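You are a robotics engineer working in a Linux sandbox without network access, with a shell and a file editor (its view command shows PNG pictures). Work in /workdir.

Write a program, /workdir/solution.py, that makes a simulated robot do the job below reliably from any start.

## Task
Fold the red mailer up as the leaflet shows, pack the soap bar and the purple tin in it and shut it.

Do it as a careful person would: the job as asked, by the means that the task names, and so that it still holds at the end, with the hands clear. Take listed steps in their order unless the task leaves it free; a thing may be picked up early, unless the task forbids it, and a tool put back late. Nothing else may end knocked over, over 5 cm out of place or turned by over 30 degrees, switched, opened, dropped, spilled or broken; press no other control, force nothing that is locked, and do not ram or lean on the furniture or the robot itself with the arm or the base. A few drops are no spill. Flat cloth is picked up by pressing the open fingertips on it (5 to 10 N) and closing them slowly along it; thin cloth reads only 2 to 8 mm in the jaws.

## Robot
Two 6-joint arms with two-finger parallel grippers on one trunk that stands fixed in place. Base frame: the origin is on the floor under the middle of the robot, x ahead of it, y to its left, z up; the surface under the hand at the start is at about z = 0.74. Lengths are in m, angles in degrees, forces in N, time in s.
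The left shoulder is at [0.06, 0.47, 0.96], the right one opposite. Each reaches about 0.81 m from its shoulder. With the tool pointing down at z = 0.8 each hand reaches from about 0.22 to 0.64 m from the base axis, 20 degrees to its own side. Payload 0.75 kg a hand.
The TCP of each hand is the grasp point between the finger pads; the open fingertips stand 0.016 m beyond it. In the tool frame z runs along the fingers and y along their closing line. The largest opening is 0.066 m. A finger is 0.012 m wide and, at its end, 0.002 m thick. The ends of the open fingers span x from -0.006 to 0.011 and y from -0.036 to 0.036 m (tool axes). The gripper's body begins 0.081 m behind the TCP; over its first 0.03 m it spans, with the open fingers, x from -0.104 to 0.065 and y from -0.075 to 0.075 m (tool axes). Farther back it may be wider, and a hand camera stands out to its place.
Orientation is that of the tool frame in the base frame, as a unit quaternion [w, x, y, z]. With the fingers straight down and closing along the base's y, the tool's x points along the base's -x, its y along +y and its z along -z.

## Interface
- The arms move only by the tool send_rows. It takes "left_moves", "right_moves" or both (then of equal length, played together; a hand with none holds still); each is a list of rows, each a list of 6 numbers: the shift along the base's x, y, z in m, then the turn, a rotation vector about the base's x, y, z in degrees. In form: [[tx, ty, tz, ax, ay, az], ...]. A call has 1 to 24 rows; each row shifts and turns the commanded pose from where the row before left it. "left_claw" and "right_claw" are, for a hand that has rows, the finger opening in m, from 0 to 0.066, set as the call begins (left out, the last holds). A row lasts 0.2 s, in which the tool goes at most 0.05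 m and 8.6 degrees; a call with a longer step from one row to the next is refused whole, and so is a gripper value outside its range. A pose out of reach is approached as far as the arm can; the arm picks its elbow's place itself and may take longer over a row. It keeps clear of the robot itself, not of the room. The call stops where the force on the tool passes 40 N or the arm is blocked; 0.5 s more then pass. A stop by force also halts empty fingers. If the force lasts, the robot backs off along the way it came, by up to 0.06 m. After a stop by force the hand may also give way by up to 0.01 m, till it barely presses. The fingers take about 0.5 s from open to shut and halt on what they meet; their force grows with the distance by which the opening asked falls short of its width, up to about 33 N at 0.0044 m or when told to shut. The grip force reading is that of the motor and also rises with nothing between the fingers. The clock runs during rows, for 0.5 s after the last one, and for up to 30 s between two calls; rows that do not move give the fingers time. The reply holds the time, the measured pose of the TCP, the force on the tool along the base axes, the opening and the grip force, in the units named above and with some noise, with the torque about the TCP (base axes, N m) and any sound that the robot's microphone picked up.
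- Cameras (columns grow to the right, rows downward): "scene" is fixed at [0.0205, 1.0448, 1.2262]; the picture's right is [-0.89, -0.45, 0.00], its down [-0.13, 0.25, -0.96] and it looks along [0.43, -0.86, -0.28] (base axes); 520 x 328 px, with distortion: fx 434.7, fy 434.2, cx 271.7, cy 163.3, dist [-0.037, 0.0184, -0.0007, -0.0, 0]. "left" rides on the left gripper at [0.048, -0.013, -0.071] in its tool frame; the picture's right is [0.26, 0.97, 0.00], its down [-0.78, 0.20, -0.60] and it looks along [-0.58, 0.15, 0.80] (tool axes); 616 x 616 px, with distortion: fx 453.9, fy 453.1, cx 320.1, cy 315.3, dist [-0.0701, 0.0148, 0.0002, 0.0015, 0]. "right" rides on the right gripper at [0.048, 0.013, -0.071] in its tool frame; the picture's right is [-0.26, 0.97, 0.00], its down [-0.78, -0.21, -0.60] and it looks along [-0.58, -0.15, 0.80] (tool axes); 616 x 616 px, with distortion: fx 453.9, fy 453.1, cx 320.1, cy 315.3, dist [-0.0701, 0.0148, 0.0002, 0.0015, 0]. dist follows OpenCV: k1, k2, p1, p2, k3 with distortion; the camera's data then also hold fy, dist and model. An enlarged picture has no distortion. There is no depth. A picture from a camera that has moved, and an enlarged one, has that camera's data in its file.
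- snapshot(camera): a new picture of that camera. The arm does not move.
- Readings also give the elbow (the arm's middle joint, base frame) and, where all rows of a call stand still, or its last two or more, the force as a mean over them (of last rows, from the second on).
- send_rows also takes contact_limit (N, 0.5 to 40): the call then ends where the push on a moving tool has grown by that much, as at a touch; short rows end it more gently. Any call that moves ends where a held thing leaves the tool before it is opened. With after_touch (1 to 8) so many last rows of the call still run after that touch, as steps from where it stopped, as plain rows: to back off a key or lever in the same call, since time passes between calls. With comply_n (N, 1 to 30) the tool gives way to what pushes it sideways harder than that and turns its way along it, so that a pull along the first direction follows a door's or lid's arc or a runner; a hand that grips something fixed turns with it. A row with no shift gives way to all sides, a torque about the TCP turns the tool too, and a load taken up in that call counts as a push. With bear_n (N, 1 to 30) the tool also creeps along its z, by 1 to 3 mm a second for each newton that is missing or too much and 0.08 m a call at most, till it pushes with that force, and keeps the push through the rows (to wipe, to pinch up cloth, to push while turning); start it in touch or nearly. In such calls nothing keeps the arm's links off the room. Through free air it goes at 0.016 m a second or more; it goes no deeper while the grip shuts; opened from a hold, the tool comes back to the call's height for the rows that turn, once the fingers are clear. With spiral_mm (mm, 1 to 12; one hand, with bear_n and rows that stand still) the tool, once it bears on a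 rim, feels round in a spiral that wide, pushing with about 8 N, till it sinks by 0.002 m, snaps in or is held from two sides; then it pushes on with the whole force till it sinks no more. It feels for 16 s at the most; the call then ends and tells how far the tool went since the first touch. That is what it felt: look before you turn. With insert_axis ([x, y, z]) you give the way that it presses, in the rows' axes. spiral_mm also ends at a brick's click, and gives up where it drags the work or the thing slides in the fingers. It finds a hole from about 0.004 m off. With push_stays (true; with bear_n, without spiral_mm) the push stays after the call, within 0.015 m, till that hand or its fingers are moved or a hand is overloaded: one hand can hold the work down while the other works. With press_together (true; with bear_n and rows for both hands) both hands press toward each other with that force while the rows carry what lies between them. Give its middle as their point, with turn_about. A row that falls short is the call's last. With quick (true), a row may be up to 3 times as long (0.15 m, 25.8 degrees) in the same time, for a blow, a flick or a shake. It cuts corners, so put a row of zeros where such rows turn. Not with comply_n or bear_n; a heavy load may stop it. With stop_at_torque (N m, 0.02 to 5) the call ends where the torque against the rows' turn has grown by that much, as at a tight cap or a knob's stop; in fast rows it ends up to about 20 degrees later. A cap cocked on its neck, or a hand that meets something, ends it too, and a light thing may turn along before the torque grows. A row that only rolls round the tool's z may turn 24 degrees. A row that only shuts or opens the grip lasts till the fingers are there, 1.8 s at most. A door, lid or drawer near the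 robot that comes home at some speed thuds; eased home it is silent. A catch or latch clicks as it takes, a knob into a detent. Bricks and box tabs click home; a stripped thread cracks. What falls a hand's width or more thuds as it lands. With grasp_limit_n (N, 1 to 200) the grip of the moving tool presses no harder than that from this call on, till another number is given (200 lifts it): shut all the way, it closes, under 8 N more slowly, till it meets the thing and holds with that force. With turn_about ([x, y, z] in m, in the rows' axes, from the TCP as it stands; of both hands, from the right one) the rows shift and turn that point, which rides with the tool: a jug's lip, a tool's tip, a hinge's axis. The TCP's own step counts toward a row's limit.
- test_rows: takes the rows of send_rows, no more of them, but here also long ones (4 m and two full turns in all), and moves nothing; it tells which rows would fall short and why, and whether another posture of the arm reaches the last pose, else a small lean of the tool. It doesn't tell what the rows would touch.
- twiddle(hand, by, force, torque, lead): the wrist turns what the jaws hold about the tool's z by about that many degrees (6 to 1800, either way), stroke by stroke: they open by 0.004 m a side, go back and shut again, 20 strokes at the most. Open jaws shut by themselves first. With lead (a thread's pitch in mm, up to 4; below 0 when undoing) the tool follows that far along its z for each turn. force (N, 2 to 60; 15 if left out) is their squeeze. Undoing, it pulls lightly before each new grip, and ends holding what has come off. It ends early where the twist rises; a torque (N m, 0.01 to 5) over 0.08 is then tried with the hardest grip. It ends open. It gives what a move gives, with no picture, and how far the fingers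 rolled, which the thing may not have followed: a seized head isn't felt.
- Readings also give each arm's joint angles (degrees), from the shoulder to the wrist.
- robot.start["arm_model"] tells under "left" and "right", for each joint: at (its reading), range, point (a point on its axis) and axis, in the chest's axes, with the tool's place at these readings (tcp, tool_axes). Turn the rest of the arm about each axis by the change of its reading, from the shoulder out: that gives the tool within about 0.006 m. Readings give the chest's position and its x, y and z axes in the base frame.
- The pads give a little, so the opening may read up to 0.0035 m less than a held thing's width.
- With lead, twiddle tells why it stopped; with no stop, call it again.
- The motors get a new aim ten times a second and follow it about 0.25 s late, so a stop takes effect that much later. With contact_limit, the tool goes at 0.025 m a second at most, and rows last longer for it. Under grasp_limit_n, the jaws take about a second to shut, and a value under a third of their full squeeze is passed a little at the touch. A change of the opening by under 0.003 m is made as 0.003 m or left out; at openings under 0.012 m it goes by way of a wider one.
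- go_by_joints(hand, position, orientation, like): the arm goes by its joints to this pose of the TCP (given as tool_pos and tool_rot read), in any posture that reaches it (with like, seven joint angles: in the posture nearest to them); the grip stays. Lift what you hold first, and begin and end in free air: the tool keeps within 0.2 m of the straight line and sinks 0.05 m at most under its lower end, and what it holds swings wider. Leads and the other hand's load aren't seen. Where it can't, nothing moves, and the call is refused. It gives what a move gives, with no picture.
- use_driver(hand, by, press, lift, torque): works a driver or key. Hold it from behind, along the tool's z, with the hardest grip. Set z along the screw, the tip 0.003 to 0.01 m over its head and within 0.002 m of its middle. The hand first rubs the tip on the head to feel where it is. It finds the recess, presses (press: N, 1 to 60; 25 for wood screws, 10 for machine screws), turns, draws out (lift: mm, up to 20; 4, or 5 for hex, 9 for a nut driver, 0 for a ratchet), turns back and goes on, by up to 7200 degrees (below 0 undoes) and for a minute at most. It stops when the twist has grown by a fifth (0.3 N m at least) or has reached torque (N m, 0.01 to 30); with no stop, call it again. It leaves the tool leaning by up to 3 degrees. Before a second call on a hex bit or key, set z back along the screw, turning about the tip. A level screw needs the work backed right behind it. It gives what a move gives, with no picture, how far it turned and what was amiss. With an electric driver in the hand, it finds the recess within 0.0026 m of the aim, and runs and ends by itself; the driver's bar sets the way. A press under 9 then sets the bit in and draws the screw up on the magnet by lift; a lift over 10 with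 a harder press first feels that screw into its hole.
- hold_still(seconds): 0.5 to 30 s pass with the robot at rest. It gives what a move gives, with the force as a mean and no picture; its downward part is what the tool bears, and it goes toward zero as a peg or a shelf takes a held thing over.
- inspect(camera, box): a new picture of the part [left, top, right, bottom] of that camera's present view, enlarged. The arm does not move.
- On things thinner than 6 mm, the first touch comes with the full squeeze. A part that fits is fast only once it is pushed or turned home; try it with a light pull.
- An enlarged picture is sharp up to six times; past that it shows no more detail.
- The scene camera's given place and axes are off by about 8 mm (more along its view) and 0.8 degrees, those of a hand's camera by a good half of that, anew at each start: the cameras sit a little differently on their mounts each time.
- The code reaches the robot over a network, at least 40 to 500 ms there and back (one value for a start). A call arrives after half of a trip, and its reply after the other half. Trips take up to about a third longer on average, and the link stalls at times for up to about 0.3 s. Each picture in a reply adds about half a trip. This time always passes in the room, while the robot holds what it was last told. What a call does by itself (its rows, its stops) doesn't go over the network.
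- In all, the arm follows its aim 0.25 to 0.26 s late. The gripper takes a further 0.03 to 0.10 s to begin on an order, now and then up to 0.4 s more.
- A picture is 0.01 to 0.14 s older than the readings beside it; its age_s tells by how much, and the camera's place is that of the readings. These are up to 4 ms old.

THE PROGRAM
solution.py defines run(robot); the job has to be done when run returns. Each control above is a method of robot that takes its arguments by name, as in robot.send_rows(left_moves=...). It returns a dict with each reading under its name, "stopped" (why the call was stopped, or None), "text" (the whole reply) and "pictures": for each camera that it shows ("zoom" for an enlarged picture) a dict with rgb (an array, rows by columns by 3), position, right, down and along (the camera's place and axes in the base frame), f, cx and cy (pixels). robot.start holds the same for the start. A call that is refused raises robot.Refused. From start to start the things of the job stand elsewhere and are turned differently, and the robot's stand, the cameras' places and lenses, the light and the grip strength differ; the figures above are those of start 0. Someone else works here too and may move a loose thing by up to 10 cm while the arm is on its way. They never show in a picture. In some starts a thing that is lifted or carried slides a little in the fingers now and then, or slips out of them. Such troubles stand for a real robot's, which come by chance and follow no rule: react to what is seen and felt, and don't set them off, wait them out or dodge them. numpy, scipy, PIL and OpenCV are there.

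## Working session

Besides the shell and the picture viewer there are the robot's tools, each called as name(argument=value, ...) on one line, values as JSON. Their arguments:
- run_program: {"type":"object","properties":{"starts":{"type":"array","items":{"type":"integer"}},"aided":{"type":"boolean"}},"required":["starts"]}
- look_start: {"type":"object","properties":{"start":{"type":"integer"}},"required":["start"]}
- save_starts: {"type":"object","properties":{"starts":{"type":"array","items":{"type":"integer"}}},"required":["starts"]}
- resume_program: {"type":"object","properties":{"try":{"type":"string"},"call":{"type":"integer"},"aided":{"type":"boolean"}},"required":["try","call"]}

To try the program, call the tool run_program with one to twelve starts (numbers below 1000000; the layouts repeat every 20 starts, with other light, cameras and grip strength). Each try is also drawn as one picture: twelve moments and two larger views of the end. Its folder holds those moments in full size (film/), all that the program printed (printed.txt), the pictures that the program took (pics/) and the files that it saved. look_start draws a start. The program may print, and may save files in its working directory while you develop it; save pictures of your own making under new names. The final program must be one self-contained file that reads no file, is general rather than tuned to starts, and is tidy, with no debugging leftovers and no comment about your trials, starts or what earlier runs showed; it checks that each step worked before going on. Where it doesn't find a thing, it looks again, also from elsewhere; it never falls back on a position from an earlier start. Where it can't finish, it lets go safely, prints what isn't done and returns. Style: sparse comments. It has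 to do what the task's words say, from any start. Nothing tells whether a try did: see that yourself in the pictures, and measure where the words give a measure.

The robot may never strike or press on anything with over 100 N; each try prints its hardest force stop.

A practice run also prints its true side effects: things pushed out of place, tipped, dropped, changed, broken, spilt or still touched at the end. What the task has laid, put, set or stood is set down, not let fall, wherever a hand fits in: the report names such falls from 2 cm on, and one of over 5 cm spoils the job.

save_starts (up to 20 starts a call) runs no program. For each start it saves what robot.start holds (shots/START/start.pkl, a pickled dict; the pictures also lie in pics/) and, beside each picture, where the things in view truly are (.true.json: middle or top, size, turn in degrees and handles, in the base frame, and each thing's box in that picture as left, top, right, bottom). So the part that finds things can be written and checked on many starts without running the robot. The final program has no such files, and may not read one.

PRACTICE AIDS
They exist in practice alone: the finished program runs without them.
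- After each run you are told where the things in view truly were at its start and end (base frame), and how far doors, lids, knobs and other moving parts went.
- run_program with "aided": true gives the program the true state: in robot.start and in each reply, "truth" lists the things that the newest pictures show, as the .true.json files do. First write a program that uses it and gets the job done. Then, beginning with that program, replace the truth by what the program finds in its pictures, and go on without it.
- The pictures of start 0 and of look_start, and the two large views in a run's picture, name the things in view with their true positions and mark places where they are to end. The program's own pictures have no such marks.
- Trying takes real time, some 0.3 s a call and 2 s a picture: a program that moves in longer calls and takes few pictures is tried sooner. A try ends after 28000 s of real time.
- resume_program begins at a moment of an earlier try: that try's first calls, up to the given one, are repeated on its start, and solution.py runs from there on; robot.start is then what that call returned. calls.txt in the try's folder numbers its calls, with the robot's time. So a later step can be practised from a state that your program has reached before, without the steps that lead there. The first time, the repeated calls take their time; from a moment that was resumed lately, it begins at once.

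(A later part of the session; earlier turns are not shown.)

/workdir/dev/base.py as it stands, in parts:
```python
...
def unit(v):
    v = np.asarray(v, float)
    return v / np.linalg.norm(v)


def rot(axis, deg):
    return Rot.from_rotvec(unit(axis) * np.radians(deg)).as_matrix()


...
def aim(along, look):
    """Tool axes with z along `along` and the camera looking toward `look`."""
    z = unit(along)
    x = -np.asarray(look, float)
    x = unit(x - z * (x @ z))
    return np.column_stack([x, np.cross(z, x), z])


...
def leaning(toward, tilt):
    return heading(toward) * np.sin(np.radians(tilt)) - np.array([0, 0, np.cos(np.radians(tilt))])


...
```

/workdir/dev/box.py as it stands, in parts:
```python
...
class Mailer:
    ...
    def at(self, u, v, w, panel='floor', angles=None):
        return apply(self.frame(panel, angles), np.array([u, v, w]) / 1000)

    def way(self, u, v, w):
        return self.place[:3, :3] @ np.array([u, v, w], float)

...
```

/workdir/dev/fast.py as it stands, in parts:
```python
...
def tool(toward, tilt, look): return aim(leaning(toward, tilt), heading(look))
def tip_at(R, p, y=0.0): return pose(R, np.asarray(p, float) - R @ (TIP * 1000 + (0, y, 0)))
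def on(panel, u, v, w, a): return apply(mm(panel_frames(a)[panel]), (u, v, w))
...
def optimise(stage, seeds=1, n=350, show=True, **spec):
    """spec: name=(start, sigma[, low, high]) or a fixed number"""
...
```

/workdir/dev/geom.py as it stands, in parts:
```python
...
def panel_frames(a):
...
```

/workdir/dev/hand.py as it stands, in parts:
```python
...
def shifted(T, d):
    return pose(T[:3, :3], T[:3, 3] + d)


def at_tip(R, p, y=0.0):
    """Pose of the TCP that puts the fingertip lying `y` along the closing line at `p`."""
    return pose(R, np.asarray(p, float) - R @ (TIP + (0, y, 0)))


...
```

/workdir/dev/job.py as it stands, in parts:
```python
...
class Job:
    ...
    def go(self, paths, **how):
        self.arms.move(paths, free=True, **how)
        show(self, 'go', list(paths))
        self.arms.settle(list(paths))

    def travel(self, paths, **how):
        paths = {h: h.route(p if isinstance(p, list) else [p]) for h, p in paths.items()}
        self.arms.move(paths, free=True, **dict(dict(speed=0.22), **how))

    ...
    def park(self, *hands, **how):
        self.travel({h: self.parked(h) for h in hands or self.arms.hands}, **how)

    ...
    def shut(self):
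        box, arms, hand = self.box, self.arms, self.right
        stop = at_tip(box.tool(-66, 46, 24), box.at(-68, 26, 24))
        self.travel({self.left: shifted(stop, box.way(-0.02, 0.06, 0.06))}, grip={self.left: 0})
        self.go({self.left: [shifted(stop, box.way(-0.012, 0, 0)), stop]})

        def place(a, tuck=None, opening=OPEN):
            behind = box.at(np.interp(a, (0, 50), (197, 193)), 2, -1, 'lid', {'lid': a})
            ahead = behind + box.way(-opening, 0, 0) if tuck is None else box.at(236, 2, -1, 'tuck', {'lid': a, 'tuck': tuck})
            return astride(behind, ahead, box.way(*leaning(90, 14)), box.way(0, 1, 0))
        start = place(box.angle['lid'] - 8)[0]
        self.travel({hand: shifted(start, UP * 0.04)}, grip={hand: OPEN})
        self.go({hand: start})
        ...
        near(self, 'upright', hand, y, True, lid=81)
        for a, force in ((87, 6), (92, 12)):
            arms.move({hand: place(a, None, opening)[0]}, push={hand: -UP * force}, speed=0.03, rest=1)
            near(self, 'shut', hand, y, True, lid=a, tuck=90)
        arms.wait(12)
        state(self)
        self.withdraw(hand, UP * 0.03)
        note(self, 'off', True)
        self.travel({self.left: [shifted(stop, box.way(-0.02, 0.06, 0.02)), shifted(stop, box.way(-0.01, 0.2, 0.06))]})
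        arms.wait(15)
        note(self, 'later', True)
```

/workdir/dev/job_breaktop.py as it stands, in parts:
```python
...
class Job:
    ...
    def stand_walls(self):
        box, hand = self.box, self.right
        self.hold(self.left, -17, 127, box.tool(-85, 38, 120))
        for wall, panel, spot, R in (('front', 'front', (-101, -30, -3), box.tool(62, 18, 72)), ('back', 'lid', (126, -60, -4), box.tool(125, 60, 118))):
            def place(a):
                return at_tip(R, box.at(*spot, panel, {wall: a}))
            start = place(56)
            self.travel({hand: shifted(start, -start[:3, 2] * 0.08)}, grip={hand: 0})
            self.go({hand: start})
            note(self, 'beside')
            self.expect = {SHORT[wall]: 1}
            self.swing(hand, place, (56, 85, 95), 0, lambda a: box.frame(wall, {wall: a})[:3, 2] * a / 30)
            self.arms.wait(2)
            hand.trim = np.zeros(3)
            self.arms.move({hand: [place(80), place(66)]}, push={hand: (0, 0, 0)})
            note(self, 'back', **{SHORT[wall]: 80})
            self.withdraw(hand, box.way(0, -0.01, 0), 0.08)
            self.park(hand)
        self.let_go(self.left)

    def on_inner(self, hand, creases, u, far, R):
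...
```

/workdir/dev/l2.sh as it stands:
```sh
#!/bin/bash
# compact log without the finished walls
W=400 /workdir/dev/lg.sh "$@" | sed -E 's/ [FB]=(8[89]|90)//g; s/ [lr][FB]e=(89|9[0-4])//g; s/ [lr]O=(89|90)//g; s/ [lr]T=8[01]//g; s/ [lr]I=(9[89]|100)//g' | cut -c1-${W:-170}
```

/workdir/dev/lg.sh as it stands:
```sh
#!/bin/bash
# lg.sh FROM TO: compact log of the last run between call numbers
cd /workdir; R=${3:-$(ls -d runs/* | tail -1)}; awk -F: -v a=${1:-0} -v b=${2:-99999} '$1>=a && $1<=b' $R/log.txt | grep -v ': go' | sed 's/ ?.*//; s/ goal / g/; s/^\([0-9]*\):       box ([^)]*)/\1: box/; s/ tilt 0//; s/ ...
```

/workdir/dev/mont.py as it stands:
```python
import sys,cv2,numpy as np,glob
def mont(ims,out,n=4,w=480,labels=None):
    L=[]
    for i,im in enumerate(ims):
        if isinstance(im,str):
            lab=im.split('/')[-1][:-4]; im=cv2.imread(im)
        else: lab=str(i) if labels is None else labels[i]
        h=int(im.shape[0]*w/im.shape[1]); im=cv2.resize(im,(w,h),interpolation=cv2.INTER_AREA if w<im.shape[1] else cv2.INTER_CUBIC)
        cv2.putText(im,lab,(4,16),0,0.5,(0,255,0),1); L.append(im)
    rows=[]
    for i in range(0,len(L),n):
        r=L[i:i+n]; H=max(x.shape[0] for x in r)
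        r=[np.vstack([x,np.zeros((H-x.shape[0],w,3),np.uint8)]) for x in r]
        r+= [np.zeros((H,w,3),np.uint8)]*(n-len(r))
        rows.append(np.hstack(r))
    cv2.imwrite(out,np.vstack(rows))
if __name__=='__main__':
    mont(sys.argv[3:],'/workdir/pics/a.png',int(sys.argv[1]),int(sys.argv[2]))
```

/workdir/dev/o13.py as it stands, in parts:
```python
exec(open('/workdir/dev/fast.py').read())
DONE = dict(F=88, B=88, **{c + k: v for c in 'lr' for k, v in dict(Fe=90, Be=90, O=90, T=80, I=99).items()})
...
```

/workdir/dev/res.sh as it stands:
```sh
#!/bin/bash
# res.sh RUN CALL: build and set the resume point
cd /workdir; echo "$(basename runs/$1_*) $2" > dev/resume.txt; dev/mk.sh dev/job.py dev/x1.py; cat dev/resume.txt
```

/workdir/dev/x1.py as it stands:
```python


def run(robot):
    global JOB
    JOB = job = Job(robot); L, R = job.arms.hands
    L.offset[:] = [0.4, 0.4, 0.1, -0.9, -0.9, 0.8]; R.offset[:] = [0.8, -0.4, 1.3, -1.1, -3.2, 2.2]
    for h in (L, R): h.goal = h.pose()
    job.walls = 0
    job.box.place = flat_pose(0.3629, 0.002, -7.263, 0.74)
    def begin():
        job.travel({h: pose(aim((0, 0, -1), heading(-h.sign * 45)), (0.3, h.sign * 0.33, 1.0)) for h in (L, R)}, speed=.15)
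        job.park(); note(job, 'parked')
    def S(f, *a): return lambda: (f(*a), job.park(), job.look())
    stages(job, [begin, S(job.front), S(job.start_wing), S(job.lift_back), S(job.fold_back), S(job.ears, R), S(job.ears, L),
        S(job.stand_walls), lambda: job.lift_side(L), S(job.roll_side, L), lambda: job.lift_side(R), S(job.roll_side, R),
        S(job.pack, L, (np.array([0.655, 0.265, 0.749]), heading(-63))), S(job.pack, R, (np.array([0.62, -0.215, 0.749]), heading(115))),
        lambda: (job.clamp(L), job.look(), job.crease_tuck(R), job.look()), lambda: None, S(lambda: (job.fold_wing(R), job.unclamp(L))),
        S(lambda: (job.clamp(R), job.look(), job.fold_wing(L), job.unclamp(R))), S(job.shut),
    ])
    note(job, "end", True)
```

```bash
cd /workdir; cat dev/fast.py | head -120; cat dev/o15.py
```

```text
import os; os.environ['OMP_NUM_THREADS'] = os.environ['OPENBLAS_NUM_THREADS'] = '1'
# fast clearance scoring + optimiser, everything in the box frame (mm) with the box at CANON
exec(open('/workdir/dev/geom.py').read())
from functools import lru_cache
CANON = flat_pose(0.37, 0, 0, 0.74)
def solid(V, step=6.0):
    h = ConvexHull(V); eq = np.unique(np.round(h.equations, 3), axis=0); P = [V[h.vertices]]; seen = set()
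    for i, s in enumerate(h.simplices):
        for k, nb in enumerate(h.neighbors[i]):
            e = tuple(sorted(np.delete(s, k)))
            if e in seen or h.equations[i, :3] @ h.equations[nb, :3] > .995: continue
            seen.add(e); a, b = V[list(e)]; n = int(np.linalg.norm(b - a) / step) + 1
            P.append(a + (b - a) * (np.arange(1, n) / n)[:, None])
    return np.vstack(P), eq
class Cloud:
    def __init__(s, parts):
        s.names = list(parts); s.P = np.vstack([p for p, e in parts.values()]); s.E = np.vstack([e for p, e in parts.values()])
        s.pi = np.cumsum([0] + [len(p) for p, e in parts.values()])[:-1]; s.ei = np.cumsum([0] + [len(e) for p, e in parts.values()])[:-1]
@lru_cache(200)
def hand_cloud(w):
    G = {k: v * 1000 for k, v in gripper(w / 1000).items()}; parts = {}
    for k, V in G.items():
        if k[0] != 'f': parts[k] = solid(V, 9); continue
        sg = 1 if '+' in k else -1; h = w / 2
        cut = lambda z: boxpts((-4 - (16.5 - z) * .323, 9 + (16.5 - z) * .301), (sg * (h + (16.5 - z) * .086), sg * (h + 2.5 + (16.5 - z) * .441)), (z,))
        parts['t' + k[1]] = solid(np.vstack([cut(16.5), cut(4)]), 4); parts['m' + k[1]] = solid(np.vstack([cut(4), cut(-15)]), 5)
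        parts['f' + k[1]] = solid(np.vstack([cut(-15), V[V[:, 2] < -20]]), 7)
    return Cloud(parts)
NEED = dict(t=0, m=2, f=5)
FLAT = {k: solid(V * 1000, 7) for k, V in box_parts(np.eye(4), {}).items() if k[1:] not in ('t1', 't2')}
def moved(sol, T):
    P, E = sol; n = E[:, :3] @ T[:3, :3].T
    return P @ T[:3, :3].T + T[:3, 3], np.c_[n, E[:, 3] - n @ T[:3, 3]]
def mm(T): return pose(T[:3, :3], T[:3, 3] * 1000)
@lru_cache(400)
def _box(items):
    F = panel_frames(dict(items)); return Cloud({k: moved(s, mm(F[k])) for k, s in FLAT.items()})
def box_cloud(a): return _box(tuple(sorted((k, round(v)) for k, v in a.items())))
def table(A, TA, B, TB=np.eye(4)):
    """part-by-part separation, A placed at TA and B at TB"""
    D = inv(TB) @ TA; Di = inv(D)
    d1 = np.minimum.reduceat(np.maximum.reduceat(apply(D, A.P).astype('f4') @ B.E[:, :3].T.astype('f4') + B.E[:, 3].astype('f4'), B.ei, 1), A.pi, 0)
    d2 = np.minimum.reduceat(np.maximum.reduceat(apply(Di, B.P).astype('f4') @ A.E[:, :3].T.astype('f4') + A.E[:, 3].astype('f4'), A.ei, 1), B.pi, 0)
    return np.minimum(d1, d2.T)
_pts = CH['left'].frames(np.zeros(6))[1]
_c = CH['left']; _T, _p, _a = _c.frames(_c.at); _W = _T[:3, 3] - .205 * _T[:3, 2]
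_perp = lambda v: v - _a[1] * (v @ _a[1]); L1, L2 = np.linalg.norm(_perp(_p[2] - _p[1])) * 1000, np.linalg.norm(_perp(_W - _p[2])) * 1000
Q2MAX = _c.range[1, 1]; Q2OFF = np.degrees(np.arccos(unit(_perp(_p[2] - _p[1]))[2])) - _c.at[1]
def arm(side, T, place=None):
    """wrist centre, elbow, reach margin, q5, q6 for a pose in the box frame"""
    S = apply(inv(CANON if place is None else place), (0.06, 0.47 if side == 'left' else -0.47, 0.96)) * 1000; W = T[:3, 3] - 205 * T[:3, 2]; d = np.linalg.norm(W - S); e = (W - S) / d
    up = unit(np.array([0, 0, 1.]) - e * e[2]); x = np.clip((d * d + L1 * L1 - L2 * L2) / (2 * d), -L1, L1); E = S + e * x + up * np.sqrt(L1 * L1 - x * x)
    f = unit(W - E); n = unit(np.cross((0, 0, 1), e)); c = np.cross(f, T[:3, 2]); q5 = np.degrees(np.arctan2(np.linalg.norm(c), f @ T[:3, 2])); c = unit(c)
    q4 = np.degrees(np.arctan2(np.cross(n, c) @ f, n @ c)); q6 = np.degrees(np.arctan2(np.cross(c, T[:3, 1]) @ T[:3, 2], c @ T[:3, 1]))
    return W, E, L1 + L2 - d, q4, q5, q6
def tool(toward, tilt, look): return aim(leaning(toward, tilt), heading(look))
def tip_at(R, p, y=0.0): return pose(R, np.asarray(p, float) - R @ (TIP * 1000 + (0, y, 0)))
def on(panel, u, v, w, a): return apply(mm(panel_frames(a)[panel]), (u, v, w))
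PLAT = Cloud({'plat': solid(boxpts((-600, 165 - 370), (-400, 400), (-100, 110)), 60)})
def terms(a, hands, touch={}, extra=None):
    """margins in mm; touch[side] = {panel: parts that may touch it}"""
    out = []; B = box_cloud(a); A = {}
    for side, (T, w) in hands.items():
        H = hand_cloud(int(round(w))); c = side[0]; D = table(H, T, B) - np.array([NEED.get(n[0], 8) if len(n) == 2 else 8 for n in H.names])[:, None]
        for j, pn in enumerate(B.names):
            free = touch.get(side, {}).get(pn, '')
            for i, n in enumerate(H.names):
                if len(n) == 2 and (n[0] in free.split() or n in free.split()): D[i, j] = 99
        i, j = np.unravel_index(D.argmin(), D.shape); out.append((D[i, j], c + ' ' + H.names[i] + '-' + B.names[j]))
        P = apply(T, H.P); z = np.minimum.reduceat(P[:, 2], H.pi) - [{'t': -99, 'm': -99, 'f': 3}[n[0]] if len(n) == 2 else 10 for n in H.names]; out.append((z.min(), c + ' table'))
        Pw = apply(mm(CANON), P); out.append((np.maximum(Pw[:, 0] - 165, Pw[:, 2] - 850).min() - 12, c + ' plat'))
        W, E, reach, q4, q5, q6 = A[side] = arm(side, T)
        S = apply(inv(CANON), (0.06, 0.47 if side == 'left' else -0.47, 0.96)) * 1000; out.append((Q2MAX - 6 - np.degrees(np.arccos(unit(E - S)[2])) + Q2OFF, c + ' q2'))
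        out += [((reach - 25) * .5, c + ' reach'), (q5 - 18, c + ' q5'), (112 - q5, c + ' q5max'), ((165 - abs(q6)) * .5, c + ' q6'), ((150 - abs(q4)) * .5, c + " q4")]
        balls = W + np.outer((0, .2, .4), E - W); d = np.maximum.reduceat(balls @ B.E[:, :3].T + B.E[:, 3], B.ei, 1); out.append((d.min() - 55, c + ' wrist-box'))
        if extra is not None: out.append((table(H, T, extra).min() - 5, c + ' extra'))
    if len(hands) == 2:
        (T1, w1), (T2, w2) = hands['left'], hands['right']; H1, H2 = hand_cloud(int(round(w1))), hand_cloud(int(round(w2))); D = table(H1, T1, H2, T2)
        i, j = np.unravel_index(D.argmin(), D.shape); out.append((D[i, j] - 15, 'hands %s-%s' % (H1.names[i], H2.names[j])))
        for (s1, H, T), s2 in ((('left', H1, T1), 'right'), (('right', H2, T2), 'left')):
            W, E = A[s2][:2]; balls = W + np.outer((0, .2, .4), E - W); P = np.vstack([apply(T, H.P[::3])])
            out.append((np.linalg.norm(P[:, None] - balls, axis=2).min() - 60, 'wrist-hand'))
        out.append((np.linalg.norm(A['left'][0] - A['right'][0]) - 115, 'wrists'))
    return out
def placed(p):
    p = dict(p); CANON[:] = flat_pose(p.pop('x', 370) / 1000, p.pop('y', 0) / 1000, p.pop('yaw', 0), .74); return p
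def worst(stage, p):
    T = []
    for k, st in enumerate(stage(**placed(p))):
        T += [(v, n, k) for v, n in (terms(*st) if isinstance(st[0], dict) else [st])]
    return sorted(T)
def optimise(stage, seeds=1, n=350, show=True, **spec):
    """spec: name=(start, sigma[, low, high]) or a fixed number"""
    keys = [k for k, v in spec.items() if isinstance(v, tuple)]; fixed = {k: v for k, v in spec.items() if k not in keys}
    x0 = np.array([spec[k][0] for k in keys], float); sg = np.array([spec[k][1] for k in keys], float)
    lo = np.array([spec[k][2] if len(spec[k]) > 2 else -1e9 for k in keys]); hi = np.array([spec[k][3] if len(spec[k]) > 2 else 1e9 for k in keys])
    def f(x):
        v = np.array([t[0] for t in worst(stage, dict(fixed, **dict(zip(keys, x))))]); return v[0] - 2.5 * np.log(np.exp(-(v - v[0]) / 2.5).sum())
    best = []
    for seed in range(seeds):
        rng = np.random.default_rng(seed); x = np.clip(x0 + (rng.normal(size=len(x0)) * sg if seed else 0), lo, hi); fx = f(x); s = .5
        for _ in range(n if keys else 0):
            y = np.clip(x + s * sg * rng.normal(size=len(x)) * (rng.random(len(x)) < max(.35, 2 / len(x))), lo, hi); fy = f(y)
            if fy > fx: x, fx, s = y, fy, min(1, s * 1.3)
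            else: s = max(.08, s * .95)
        p = dict(fixed, **dict(zip(keys, np.round(x).astype(int).tolist()))); best.append((fx, p))
        seen = {}; [seen.setdefault(n, '%.0f %s@%d' % (v, n, k)) for v, n, k in worst(stage, p)]
        if show: print(stage.__name__, '%.1f' % fx, ' '.join('%s=%s' % kv for kv in p.items()), '|', '; '.join(list(seen.values())[:5]), flush=True)
    return max(best, key=lambda b: b[0])[1]
def picture(stage, p, ks, views=((-.7, -.5, .45), (0, -1, .02), (-1, 0, .02), (0, 0, 1)), span=.5):
    S = [s for s in stage(**placed(p)) if isinstance(s[0], dict)]; I = []
    for k in ks: I += scene(CANON, S[k][0], {s: (CANON @ pose(T[:3, :3], T[:3, 3] / 1000), w / 1000) for s, (T, w) in S[k][1].items()}, str(k), size=(380, 290), span=span, views=views)
    save(I, len(views))
def holder(u, v, to, tilt, look):
    R = tool(to, tilt, look); return tip_at(R, (u, v, 3 + 6.5 * abs(R[2, 0]) + 2.5 * abs(R[2, 1]))), 0
def keyed(keys, t):
    return tool(*[np.interp(t, [k[0] for k in keys], [k[i] for k in keys]) for i in (1, 2, 3)])
def fy(R, way, w=66): return np.sign(R[:, 1] @ way) * w / 2
HOLD = {k: 't m' for k in ('floor', 'lO', 'rO')}
__name__ = 'x'; exec(open('/workdir/dev/o13.py').read())
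def top(s, u, to, tilt, k):
    R = tool(s * to, tilt, s * k); return tip_at(R, (u, s * 84, 59.5 + 6.5 * abs(R[2, 0]) + 2.5 * abs(R[2, 1]))), 0
def close(hu, to, tilt, k, v, sk0, sk1, flip):
    for lid, ua, th in ((-12, 196, None), (0, 196, None), (25, 194, None), (48, 190, None), (56, 190, 108), (72, 190, 108), (90, 195, 0)):
        A = dict(DONE, lW=92, rW=92, tuck=th or (90 if th == 0 else 100), lid=max(lid, 0))
        a = on('lid', ua, v, -1, dict(A, lid=lid))
        b = on('tuck', 213.5 + 25, v, -1, A) if th else a + (-66, 0, 0)
        sk = np.radians(np.interp(lid, (0, 50), (sk0, sk1)))
        H = dict(right=span(a, b, np.array([0, np.sin(sk), -np.cos(sk)]), flip))
        if lid < 80: H['left'] = top(1, hu, to, tilt, k)
        yield A, H, dict(left=touch('l'), right={'lid': 't m', 'tuck': 't'})
def rest(hu, to, tilt, k):
    for th in (0, 50, 100, 168):
        yield dict(DONE, tuck=th), dict(left=top(1, hu, to, tilt, k)), dict(left=touch('l'))
    yield dict(DONE, tuck=100, rW=95), dict(right=top(-1, hu, to, tilt, k)), dict(right=touch('r'))
for flip in (1, -1):
    p = optimise(close, 1, 200, hu=-38, to=(-80, 10), tilt=(45, 6, 20, 52), k=(0, 60), v=(0, 10, -10, 30), sk0=(30, 8), sk1=(25, 8), flip=flip, **P)
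p = optimise(rest, 2, 100, hu=-6, to=(-80, 10), tilt=(25, 6, 10, 30), k=(-90, 60), **P)
```

```bash
cd /workdir; cat > dev/o16.py <<'E'
exec(open('/workdir/dev/fast.py').read())
DONE = dict(F=90, B=90, lFe=90, lBe=90, rFe=90, rBe=90, lO=90, rO=90, lT=81, rT=81, lI=99, rI=99, lW=94, rW=94)
def span(a, b, along, look):
    y = unit(b - a); z = unit(along - y * (along @ y)); x = np.cross(y, z)
    return tip_at(aim(z, x * np.sign(x @ look)), (a + b) / 2), np.linalg.norm(b - a)
def shut(sv, sw, to, tilt, k, v, sk0, sk1):
    R = tool(to, tilt, k); stop = tip_at(R, (-57 - 6.5 * abs(R[0, 0]) - 2.5 * abs(R[0, 1]), sv, sw)), 0
    for lid, ua, th, real in ((-8, 197, None, 59), (25, 195, None, 59), (42, 194, None, 59), (48, 193, 25, 59), (51, 193, 80, 80), (65, 193, 102, 102), (77, 193, 100, 100), (90, 193, 0, 90)):
        A = dict(DONE, tuck=real, lid=max(lid, 0))
        a = on('lid', ua, v, -1, dict(A, lid=lid))
        b = on('tuck', 236, v, -1, dict(A, tuck=th)) if th else a + (-66 if th is None else -30, 0, 0)
        H = dict(left=stop, right=span(a, b, leaning(90, np.interp(lid, (40, 65), (sk0, sk1))), np.array([0, 1., 0])))
        yield A, H, dict(left={'F': 't m'}, right={'lid': 't m f', 'tuck': 't m f', 'F': 't'})
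    yield (30 - abs(sv - v)) * .5, 'spin'
for k0 in (24, 114, -66):
    optimise(shut, 2, 250, sv=(26, 8), sw=(24, 6, 12, 45), to=(-66, 10), tilt=(46, 6, 15, 62), k=(k0, 40), v=(0, 6, -6, 8), sk0=(18, 6, 0, 30), sk1=(18, 6, 0, 30), x=376, y=-5, yaw=-6)
E
python3 dev/o16.py
```

```text
shut -4.7 x=376 y=-5 yaw=-6 sv=36 sw=44 to=-36 tilt=52 k=101 v=4 sk0=25 sk1=25 | -1 hands cam-block@6; -1 spin@8; 1 r q5@5; 1 r m+-F@6; 4 l f--tuck@4
shut -7.0 x=376 y=-5 yaw=-6 sv=40 sw=45 to=-66 tilt=52 k=44 v=7 sk0=21 sk1=22 | -3 l f--tuck@6; -2 spin@8; 0 l f+-F@0; 1 r m+-F@6; 2 l q4@0
shut -4.5 x=376 y=-5 yaw=-6 sv=27 sw=40 to=-37 tilt=54 k=73 v=-4 sk0=21 sk1=24 | -0 spin@8; 1 r m+-F@6; 1 hands cam-block@6; 1 r q5@5; 3 hands t--t+@7
shut -10.5 x=376 y=-5 yaw=-6 sv=48 sw=18 to=-68 tilt=48 k=180 v=8 sk0=26 sk1=18 | -5 spin@8; -5 l rail-tuck@2; -4 l f+-F@0; -2 l plat@0; 2 hands rail-block@6
shut -7.1 x=376 y=-5 yaw=-6 sv=43 sw=45 to=-67 tilt=50 k=-35 v=6 sk0=12 sk1=23 | -4 spin@8; -3 l f+-tuck@6; -1 l f--tuck@4; -0 l m+-tuck@7; 1 l f+-F@0
shut -4.7 x=376 y=-5 yaw=-6 sv=40 sw=35 to=-35 tilt=52 k=55 v=8 sk0=28 sk1=26 | -1 spin@8; -1 r q5@5; 1 r m+-F@6; 1 hands rail-rail@7; 2 hands cam-rail@6
```

```bash
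cd /workdir; python3 - <<'E'
s=open('dev/job.py').read()
s=s.replace("stop = at_tip(box.tool(-66, 46, 24), box.at(-68, 26, 24))","stop = at_tip(box.tool(-38, 53, 75), box.at(-62, 30, 38))")
s=s.replace("box.way(*leaning(90, 14)), box.way(0, 1, 0))","box.way(*leaning(90, 22)), box.way(0, 1, 0))")
s=s.replace("self.travel({self.left: shifted(stop, box.way(-0.02, 0.06, 0.06))}, grip={self.left: 0})\n        self.go({self.left: [shifted(stop, box.way(-0.012, 0, 0)), stop]})",
"lane = [shifted(stop, box.way(0.02, 0.2, 0.08)), shifted(stop, box.way(-0.012, 0.09, 0.04)), shifted(stop, box.way(-0.012, 0, 0))]\n        self.travel({self.left: lane[:2]}, grip={self.left: 0})\n        self.go({self.left: [lane[2], stop]})")
s=s.replace("self.travel({self.left: [shifted(stop, box.way(-0.02, 0.06, 0.02)), shifted(stop, box.way(-0.01, 0.2, 0.06))]})","self.travel({self.left: lane[::-1]})")
s=s.replace(", 2, -1, 'lid'",", 0, -1, 'lid'").replace("box.at(236, 2, -1","box.at(236, 0, -1")
open('dev/job.py','w').write(s)
E
python3 dev/dry.py dev/job.py dev/x1.py 18  | cut -c1-200; dev/res.sh 044 661
```

```text
behind           l box -2 f-1-F@0.8; l table 25 rail-@0.8; l plat 2 rail-p@0.8; r box 8 f+1-rO@0.0; r plat 18 block-p@0.0 | q [49, 37, 69, 14, 56, -40]
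at 15            l box -2 f-1-F@0.3; l table 25 rail-@0.3; l plat 13 rail-p@0.3; r box 0 f-1-lid@1.0 | q [52, 33, 76, 14, 53, -37]
at 32            l box -2 f-1-F@0.5; l table 25 rail-@0.5; l plat 13 rail-p@0.5; r box -0 f-1-lid@1.0 | q [55, 31, 81, 13, 49, -35]
at 42            l box -2 f-1-F@1.0; l table 25 rail-@1.0; l plat 13 rail-p@1.0; r box -1 f-1-lid@1.0 | q [56, 31, 83, 13, 47, -34]
astride          l box -2 f-1-F@0.1; l table 25 rail-@0.1; l plat 13 rail-p@0.1; r box -5 f-1-lid@0.7 | q [44, 43, 67, 43, 73, -45]
guide 50         l box -2 f-1-F@0.3; l table 25 rail-@0.3; l plat 13 rail-p@0.3; r box -2 f-1-lid@0.3 | q [50, 37, 75, 29, 59, -42]
guide 51         l box -2 f-1-F@0.3; l table 25 rail-@0.3; l plat 13 rail-p@0.3; r box -2 f-1-lid@0.3 | q [55, 32, 82, 15, 47, -36]
guide 53         l box -2 f-1-F@0.3; l table 25 rail-@0.3; l plat 13 rail-p@0.3; r box -2 f+1-tuck@0.3 | q [60, 30, 89, -2, 36, -24]
guide 65         l box -2 f-1-F@0.3; l table 25 rail-@0.3; l plat 13 rail-p@0.3; r box -2 f+1-tuck@0.3; hands 27 cam-rail@1.0 | q [66, 30, 97, -34, 26, 5]
guide 77         l box -2 f-1-F@0.5; l table 25 rail-@0.5; l plat 13 rail-p@0.5; r box -2 f+1-tuck@0.5; r dq -19 -@1.0; hands 17 cam-rail@1.0 | q [70, 32, 103, -72, 26, 41]
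upright          l box -2 f-1-F@0.1; l table 25 rail-@0.1; l plat 13 rail-p@0.1; r box -2 f-1-lid@1.0; hands 18 cam-rail@0.1; r dq -16 -@0.3 | q [58, 34, 87, 15, 39, -35]
shut             l box -2 f-1-F@1.0; l table 25 rail-@1.0; l plat 13 rail-p@1.0; r box -2 f-1-lid@1.0; hands 27 f-1-f+1@1.0 | q [58, 35, 88, 15, 38, -35]
shut             l box -2 f-1-F@1.0; l table 25 rail-@1.0; l plat 13 rail-p@1.0; r box -2 f-1-lid@1.0; hands 24 f-1-f+1@1.0 | q [58, 36, 88, 15, 37, -36]
off              l box -2 f-1-F@0.1; l table 25 rail-@0.1; l plat 13 rail-p@0.1; r box 8 f-1-lid@0.1; hands 28 f-1-f+1@0.1 | q [57, 26, 89, 13, 46, -34]
later            l box -4 f+1-F@0.2; l table 26 rail-@0.3; l plat -16 block-p@0.1; hands -9 block-f+1@0.2; l q5 12 -@0.2; l lim 0 q4-@0.3; l MISS -613 -@0.3 | q [33, 2, 152, 159, 28, -64]
end               | q [32, 0, 116, 10, 59, -63] [32, 0, 116, 10, 59, -63]
044_start1 661
```

```bash
cd /workdir; python3 - <<'E'
s=open('dev/job.py').read()
s=s.replace("lane = [shifted(stop, box.way(0.02, 0.2, 0.08)), shifted(stop, box.way(-0.012, 0.09, 0.04)), shifted(stop, box.way(-0.012, 0, 0))]\n        self.travel({self.left: lane[:2]}, grip={self.left: 0})\n        self.go({self.left: [lane[2], stop]})",
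"lane = [at_tip(box.tool(-55, 25, 30), box.at(-80, 150, 90)), at_tip(box.tool(-45, 45, 60), box.at(-78, 70, 70)), shifted(stop, box.way(-0.008, 0.01, 0.01))]\n        self.travel({self.left: lane}, grip={self.left: 0})\n        self.go({self.left: stop})")
s=s.replace("        self.travel({self.left: lane[::-1]})\n","        self.park(hand)\n        self.travel({self.left: lane[::-1]})\n")
open('dev/job.py','w').write(s)
E
python3 dev/dry.py dev/job.py dev/x1.py 18 behind later end | cut -c1-200; dev/res.sh 044 661
```

```text
behind           l box -2 f-1-F@0.7; l table 25 rail-@0.7; l plat 7 rail-p@0.7; r box 8 f+1-rO@0.0; r plat 18 block-p@0.0; l q5 1 -@0.6 | q [49, 37, 69, 14, 56, -40]
later            l box -2 f-1-F@0.0; l table 25 rail-@0.0; l plat 8 rail-p@0.7; l q5 1 -@0.9 | q [48, 8, 129, 19, 19, 55]
end               | q [32, 0, 116, 10, 59, -63] [32, 0, 116, 10, 59, -63]
044_start1 661
```

```bash
cd /workdir; python3 - <<'E'
s=open('dev/job.py').read()
s=s.replace("at_tip(box.tool(-55, 25, 30), box.at(-80, 150, 90)), at_tip(box.tool(-45, 45, 60), box.at(-78, 70, 70))","at_tip(box.tool(-10, 12, 30), box.at(-75, 150, 90)), at_tip(box.tool(-24, 35, 60), box.at(-75, 70, 70))")
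open('dev/job.py','w').write(s)
E
python3 dev/dry.py dev/job.py dev/x1.py 18 behind later end | cut -c1-200; dev/res.sh 044 661
```

```text
behind           l box -2 f-1-F@0.9; l table 25 rail-@0.9; l plat -4 block-p@0.4; r box 8 f+1-rO@0.0; r plat 18 block-p@0.0; l lim 0 q6-@0.5; l MISS -616 -@0.9; l q5 8 -@0.7 | q [49, 37, 69, 14, 56, -
later            l box -9 f-1-F@0.2; l table 25 rail-@0.0; l plat -4 block-p@0.7; l MISS -2242 -@0.5; l lim 0 q4-@0.0; l dq -143 -@0.5; l q5 2 -@0.5 | q [58, 10, 123, -175, -27, 175]
end              l MISS -1295 -@0.0; l lim 0 q4-@0.0; l dq -34 -@0.5 | q [30, -4, 121, 175, -50, -175] [32, 0, 116, 10, 59, -63]
044_start1 661
```

resume_program(try="runs/044_start1", call=661, aided=true)

```text
start 1: the program crashed; ended at 855 s after 82 calls; force stops 0; side effects: none; picture: runs/046_start1/film.png
truly, at the start (base frame, m): red mailer middle [0.363, 0.002, 0.741], turned -97.0 degrees; soap bar middle [0.655, 0.265, 0.749], turned -63.0 degrees; red mailer inside top [0.367, 0.001, 0.743], turned -97.0 degrees; purple tin middle [0.62, -0.215, 0.749], turned 115.0 degrees; red mailer right outer wall middle [0.348, -0.113, 0.741], turned to -0.0 degrees (shut 90.0, open 0.0); red mailer right wall top middle [0.345, -0.144, 0.741], turned to 0.0 degrees (shut 90.0, open 0.0); red mailer right front ear middle [0.27, -0.096, 0.741], turned to -0.0 degrees (shut 90.0, open 0.0); red mailer right inner wall middle [0.341, -0.174, 0.741], turned to 0.0 degrees (shut 90.0, open 0.0); red mailer right back ear middle [0.429, -0.116, 0.741], turned to 0.0 degrees (shut 90.0, open 0.0); red mailer front wall middle [0.282, 0.012, 0.741], turned to 0.0 degrees (shut 90.0, open 0.0); red mailer back wall middle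 [0.444, -0.008, 0.741], turned to -0.0 degrees (shut 90.0, open 0.0); red mailer right lid wing middle [0.512, -0.115, 0.741], turned to 0.0 degrees (shut 90.0, open 0.0); red mailer lid middle [0.523, -0.018, 0.741], turned to -0.0 degrees (shut 90.0, open 0.0); red mailer left outer wall middle [0.378, 0.117, 0.741], turned to -0.0 degrees (shut 90.0, open 0.0); red mailer left front ear middle [0.297, 0.12, 0.741], turned to -0.0 degrees (shut 90.0, open 0.0); red mailer left back ear middle [0.456, 0.1, 0.741], turned to 0.0 degrees (shut 90.0, open 0.0)
truly, at the end (base frame, m): red mailer middle [0.374, -0.003, 0.741], turned -93.0 degrees; soap bar middle [0.39, 0.02, 0.752], turned -6.0 degrees; red mailer inside top [0.378, -0.004, 0.743], turned -93.0 degrees; purple tin middle [0.377, -0.035, 0.752], turned 174.0 degrees; red mailer left front ear middle [0.349, 0.083, 0.768], turned to 89.5 degrees (shut 90.0, open 0.0); red mailer left wall top middle [0.379, 0.082, 0.797], turned to 86.3 degrees (shut 90.0, open 0.0); red mailer left outer wall middle [0.379, 0.085, 0.769], turned to 89.5 degrees (shut 90.0, open 0.0); red mailer left inner wall middle [0.379, 0.078, 0.77], turned to 93.0 degrees (shut 90.0, open 0.0); red mailer left lid wing middle [0.416, 0.09, 0.848], turned to 16.4 degrees (shut 90.0, open 0.0); red mailer front wall middle [0.32, 0.0, 0.769], turned to 89.5 degrees (shut 90.0, open 0.0); red mailer left back ear middle [0.409, 0.08, 0.767], turned to 89.5 degrees (shut 90.0, open 0.0); red mailer tuck flap middle [0.384, -0.004, 0.907], turned to 58.2 degrees (shut 90.0, open 0.0); red mailer lid middle [0.416, -0.006, 0.848], turned to 10.3 degrees (shut 90.0, open 0.0); red mailer back wall middle [0.428, -0.006, 0.769], turned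 to 91.3 degrees (shut 90.0, open 0.0); red mailer right lid wing middle [0.393, -0.08, 0.845], turned to 94.4 degrees (shut 90.0, open 0.0); red mailer right wall top middle [0.369, -0.089, 0.797], turned to 80.8 degrees (shut 90.0, open 0.0)
truly, parts that move: red mailer right outer wall turns from 90 (shut) to 0 (open) degrees: -0 at the start, -0 to 90.5 on the way, 89.6 at the end; red mailer right wall top turns from 90 (shut) to 0 (open) degrees: 0 at the start, 0 to 81.6 on the way, 80.8 at the end; red mailer right front ear turns from 90 (shut) to 0 (open) degrees: -0 at the start, -0 to -0 on the way, -0 at the end; red mailer right inner wall turns from 90 (shut) to 0 (open) degrees: 0 at the start, 0 to 99.2 on the way, 98.3 at the end; red mailer right back ear turns from 90 (shut) to 0 (open) degrees: 0 at the start, 0 to 90 on the way, 89.5 at the end; red mailer front wall turns from 90 (shut) to 0 (open) degrees: 0 at the start, 0 to 89.5 on the way, 89.5 at the end; red mailer back wall turns from 90 (shut) to 0 (open) degrees: -0 at the start, -0 to 91.4 on the way, 91.3 at the end; red mailer right lid wing turns from 90 (shut) to 0 (open) degrees: 0 at the start, -0.3 to 158.5 on the way, 94.4 at the end
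Traceback (most recent call last):
  File "solution.py", line 1040, in run
    _run(REC)
    ~~~~^^^^^
  File "solution.py", line 1002, in run
    stages(job, [begin, S(job.front), S(job.start_wing), S(job.lift_back), S(job.fold_back), S(job.ears, R), S(job.ears, L),
    ~~~~~~^^^^^^^^^^^^^^^^^^^^^^^^^^^^^^^^^^^^^^^^^^^^^^^^^^^^^^^^^^^^^^^^^^^^^^^^^^^^^^^^^^^^^^^^^^^^^^^^^^^^^^^^^^^^^^^^^^
  File "solution.py", line 474, in stages
    f()
    ~^^
  File "solution.py", line 1001, in <lambda>
    def S(f, *a): return lambda: (f(*a), job.park(), job.look())
                                  ~^^^^
  File "solution.py", line 952, in shut
    self.travel({self.left: lane}, grip={self.left: 0})
    ~~~~~~~~~~~^^^^^^^^^^^^^^^^^^^^^^^^^^^^^^^^^^^^^^^^
  File "solution.py", line 524, in travel
    self.arms.move(paths, free=True, **dict(dict(speed=0.22), **how))
    ~~~~~~~~~~~~~~^^^^^^^^^^^^^^^^^^^^^^^^^^^^^^^^^^^^^^^^^^^^^^^^^^^
  File "solution.py", line 314, in move
    self.play(plan, dict({h.side + '_claw': float(w) for h, w in grip.items()}, **extra))
    ~~~~~~~~~^^^^^^^^^^^^^^^^^^^^^^^^^^^^^^^^^^^^^^^^^^^^^^^^^^^^^^^^^^^^^^^^^^^^^^^^^^^^
  File "solution.py", line 323, in play
    rows = {h.side + '_moves': [h.row(*step) for step in steps[:24]] for h, steps in plan.items()}
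                                ~~~~~^^^^^^^
  File "solution.py", line 263, in row
    raise Trouble('the %s hand cannot reach %s' % (self.side, np.round(goal[:3, 3], 3)))
<run_path>.Trouble: the left hand cannot reach [0.3 0.1 0.8]
```

```bash
cd /workdir; dev/l2.sh 738 900; ls runs/046_start1/pics/*zoom.png | tail -13 | head -12 > /tmp/f; python3 dev/mont.py 4 400 $(cat /tmp/f)
```

```text
742: box -3.0 moved (-6 2) 2.8 lT=86 lI=93 lW=16 rW=94
742: ==== checkpoint after stage 17
  File "solution.py", line 1001, in <lambda>
    def S(f, *a): return lambda: (f(*a), job.park(), job.look())
```

View /workdir/pics/a.png

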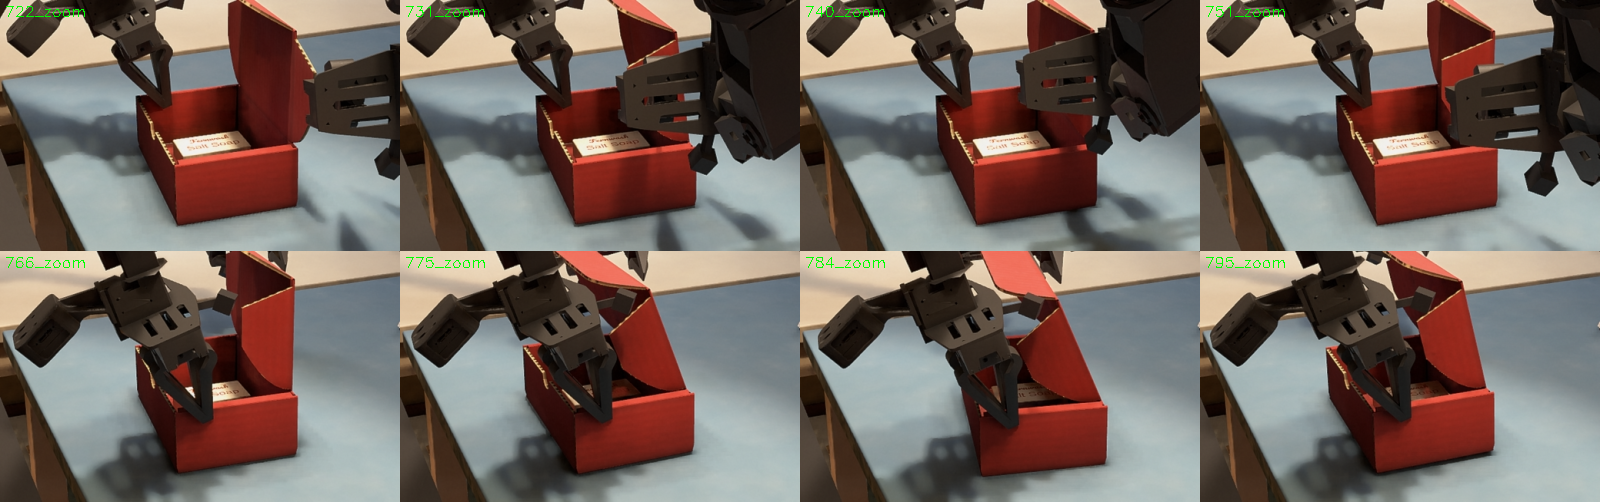

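```bash
cd /workdir; cat > dev/o17.py <<'E'
exec(open('/workdir/dev/fast.py').read())
DONE = dict(F=90, B=90, lFe=90, lBe=90, rFe=90, rBe=90, lO=90, rO=90, lT=81, rT=81, lI=99, rI=99, tuck=59)
def wing(s, u, v, sk, flip, top, cu, ct):
    c, o = ('l', 'r') if s > 0 else ('r', 'l'); me, other = ('left', 'right') if s > 0 else ('right', 'left')
    for a in (0, 30, 60, top):
        A = dict(DONE, **{c + 'W': a, o + 'W': 94 if s > 0 else 0, 'lid': -4})
        R = panel_frames(A)[c + 'W'][:3, :3] @ rot((0, 0, 1), -s * sk) @ aim((0, -s, 0), (flip, 0, 0))
        H = {me: (tip_at(R, on(c + 'W', u, s * v, 1.5, A)), 3), other: (tip_at(tool(0, ct, 180), (cu, -s * 85, 44)), 9)}
        yield A, H, {me: {c + 'W': 't m f'}, other: {o + k: 't m f' for k in ('O', 'T', 'I', 'Fe', 'Be')}}
for s in (-1, 1):
    for flip in (1, -1):
        print(s, flip); optimise(wing, 2, 120, s=s, u=(172, 4, 160, 178), v=(103, 4, 96, 108), sk=(40, 15), flip=flip, top=92, cu=-27, ct=18, x=376, y=-5, yaw=-6)
E
python3 dev/o17.py
```

```text
-1 1
wing -2.9 s=-1 flip=1 top=92 cu=-27 ct=18 x=376 y=-5 yaw=-6 u=177 v=108 sk=52 | -1 r f+-tuck@3; 1 r q5@1; 3 hands rail-rail@3; 4 l m+-F@0; 20 r m+-lid@1
wing -3.0 s=-1 flip=1 top=92 cu=-27 ct=18 x=376 y=-5 yaw=-6 u=174 v=108 sk=53 | -1 r f+-tuck@3; 2 hands rail-rail@3; 2 r q5@1; 4 l m+-F@0; 20 r m+-lid@1
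-1 -1
wing -7.8 s=-1 flip=-1 top=92 cu=-27 ct=18 x=376 y=-5 yaw=-6 u=172 v=101 sk=35 | -8 hands rail-rail@3; 1 r q5@1; 4 l m+-F@0; 7 r q4@1; 12 r f--tuck@3
wing -3.0 s=-1 flip=-1 top=92 cu=-27 ct=18 x=376 y=-5 yaw=-6 u=174 v=108 sk=54 | -1 r f--tuck@3; 0 hands rail-rail@3; 3 r q5@1; 4 l m+-F@0; 10 r q6@1
1 1
wing -5.2 s=1 flip=1 top=92 cu=-27 ct=18 x=376 y=-5 yaw=-6 u=177 v=108 sk=51 | -1 r cam-rW@0; -0 l f--tuck@3; 2 l q5@2; 3 hands rail-rail@3; 15 r plat@0
wing -5.3 s=1 flip=1 top=92 cu=-27 ct=18 x=376 y=-5 yaw=-6 u=173 v=108 sk=52 | -1 r cam-rW@0; 0 hands rail-rail@3; 0 l f--tuck@3; 3 l q5@2; 15 r plat@0
1 -1
wing -5.2 s=1 flip=-1 top=92 cu=-27 ct=18 x=376 y=-5 yaw=-6 u=178 v=108 sk=52 | -1 r cam-rW@0; -0 l f+-tuck@3; 2 hands rail-rail@3; 3 l q5@2; 7 l q6@2
wing -5.3 s=1 flip=-1 top=92 cu=-27 ct=18 x=376 y=-5 yaw=-6 u=174 v=108 sk=54 | -1 r cam-rW@0; -1 l f+-tuck@3; 0 hands rail-rail@3; 5 l q6@2; 6 l q5@2
```

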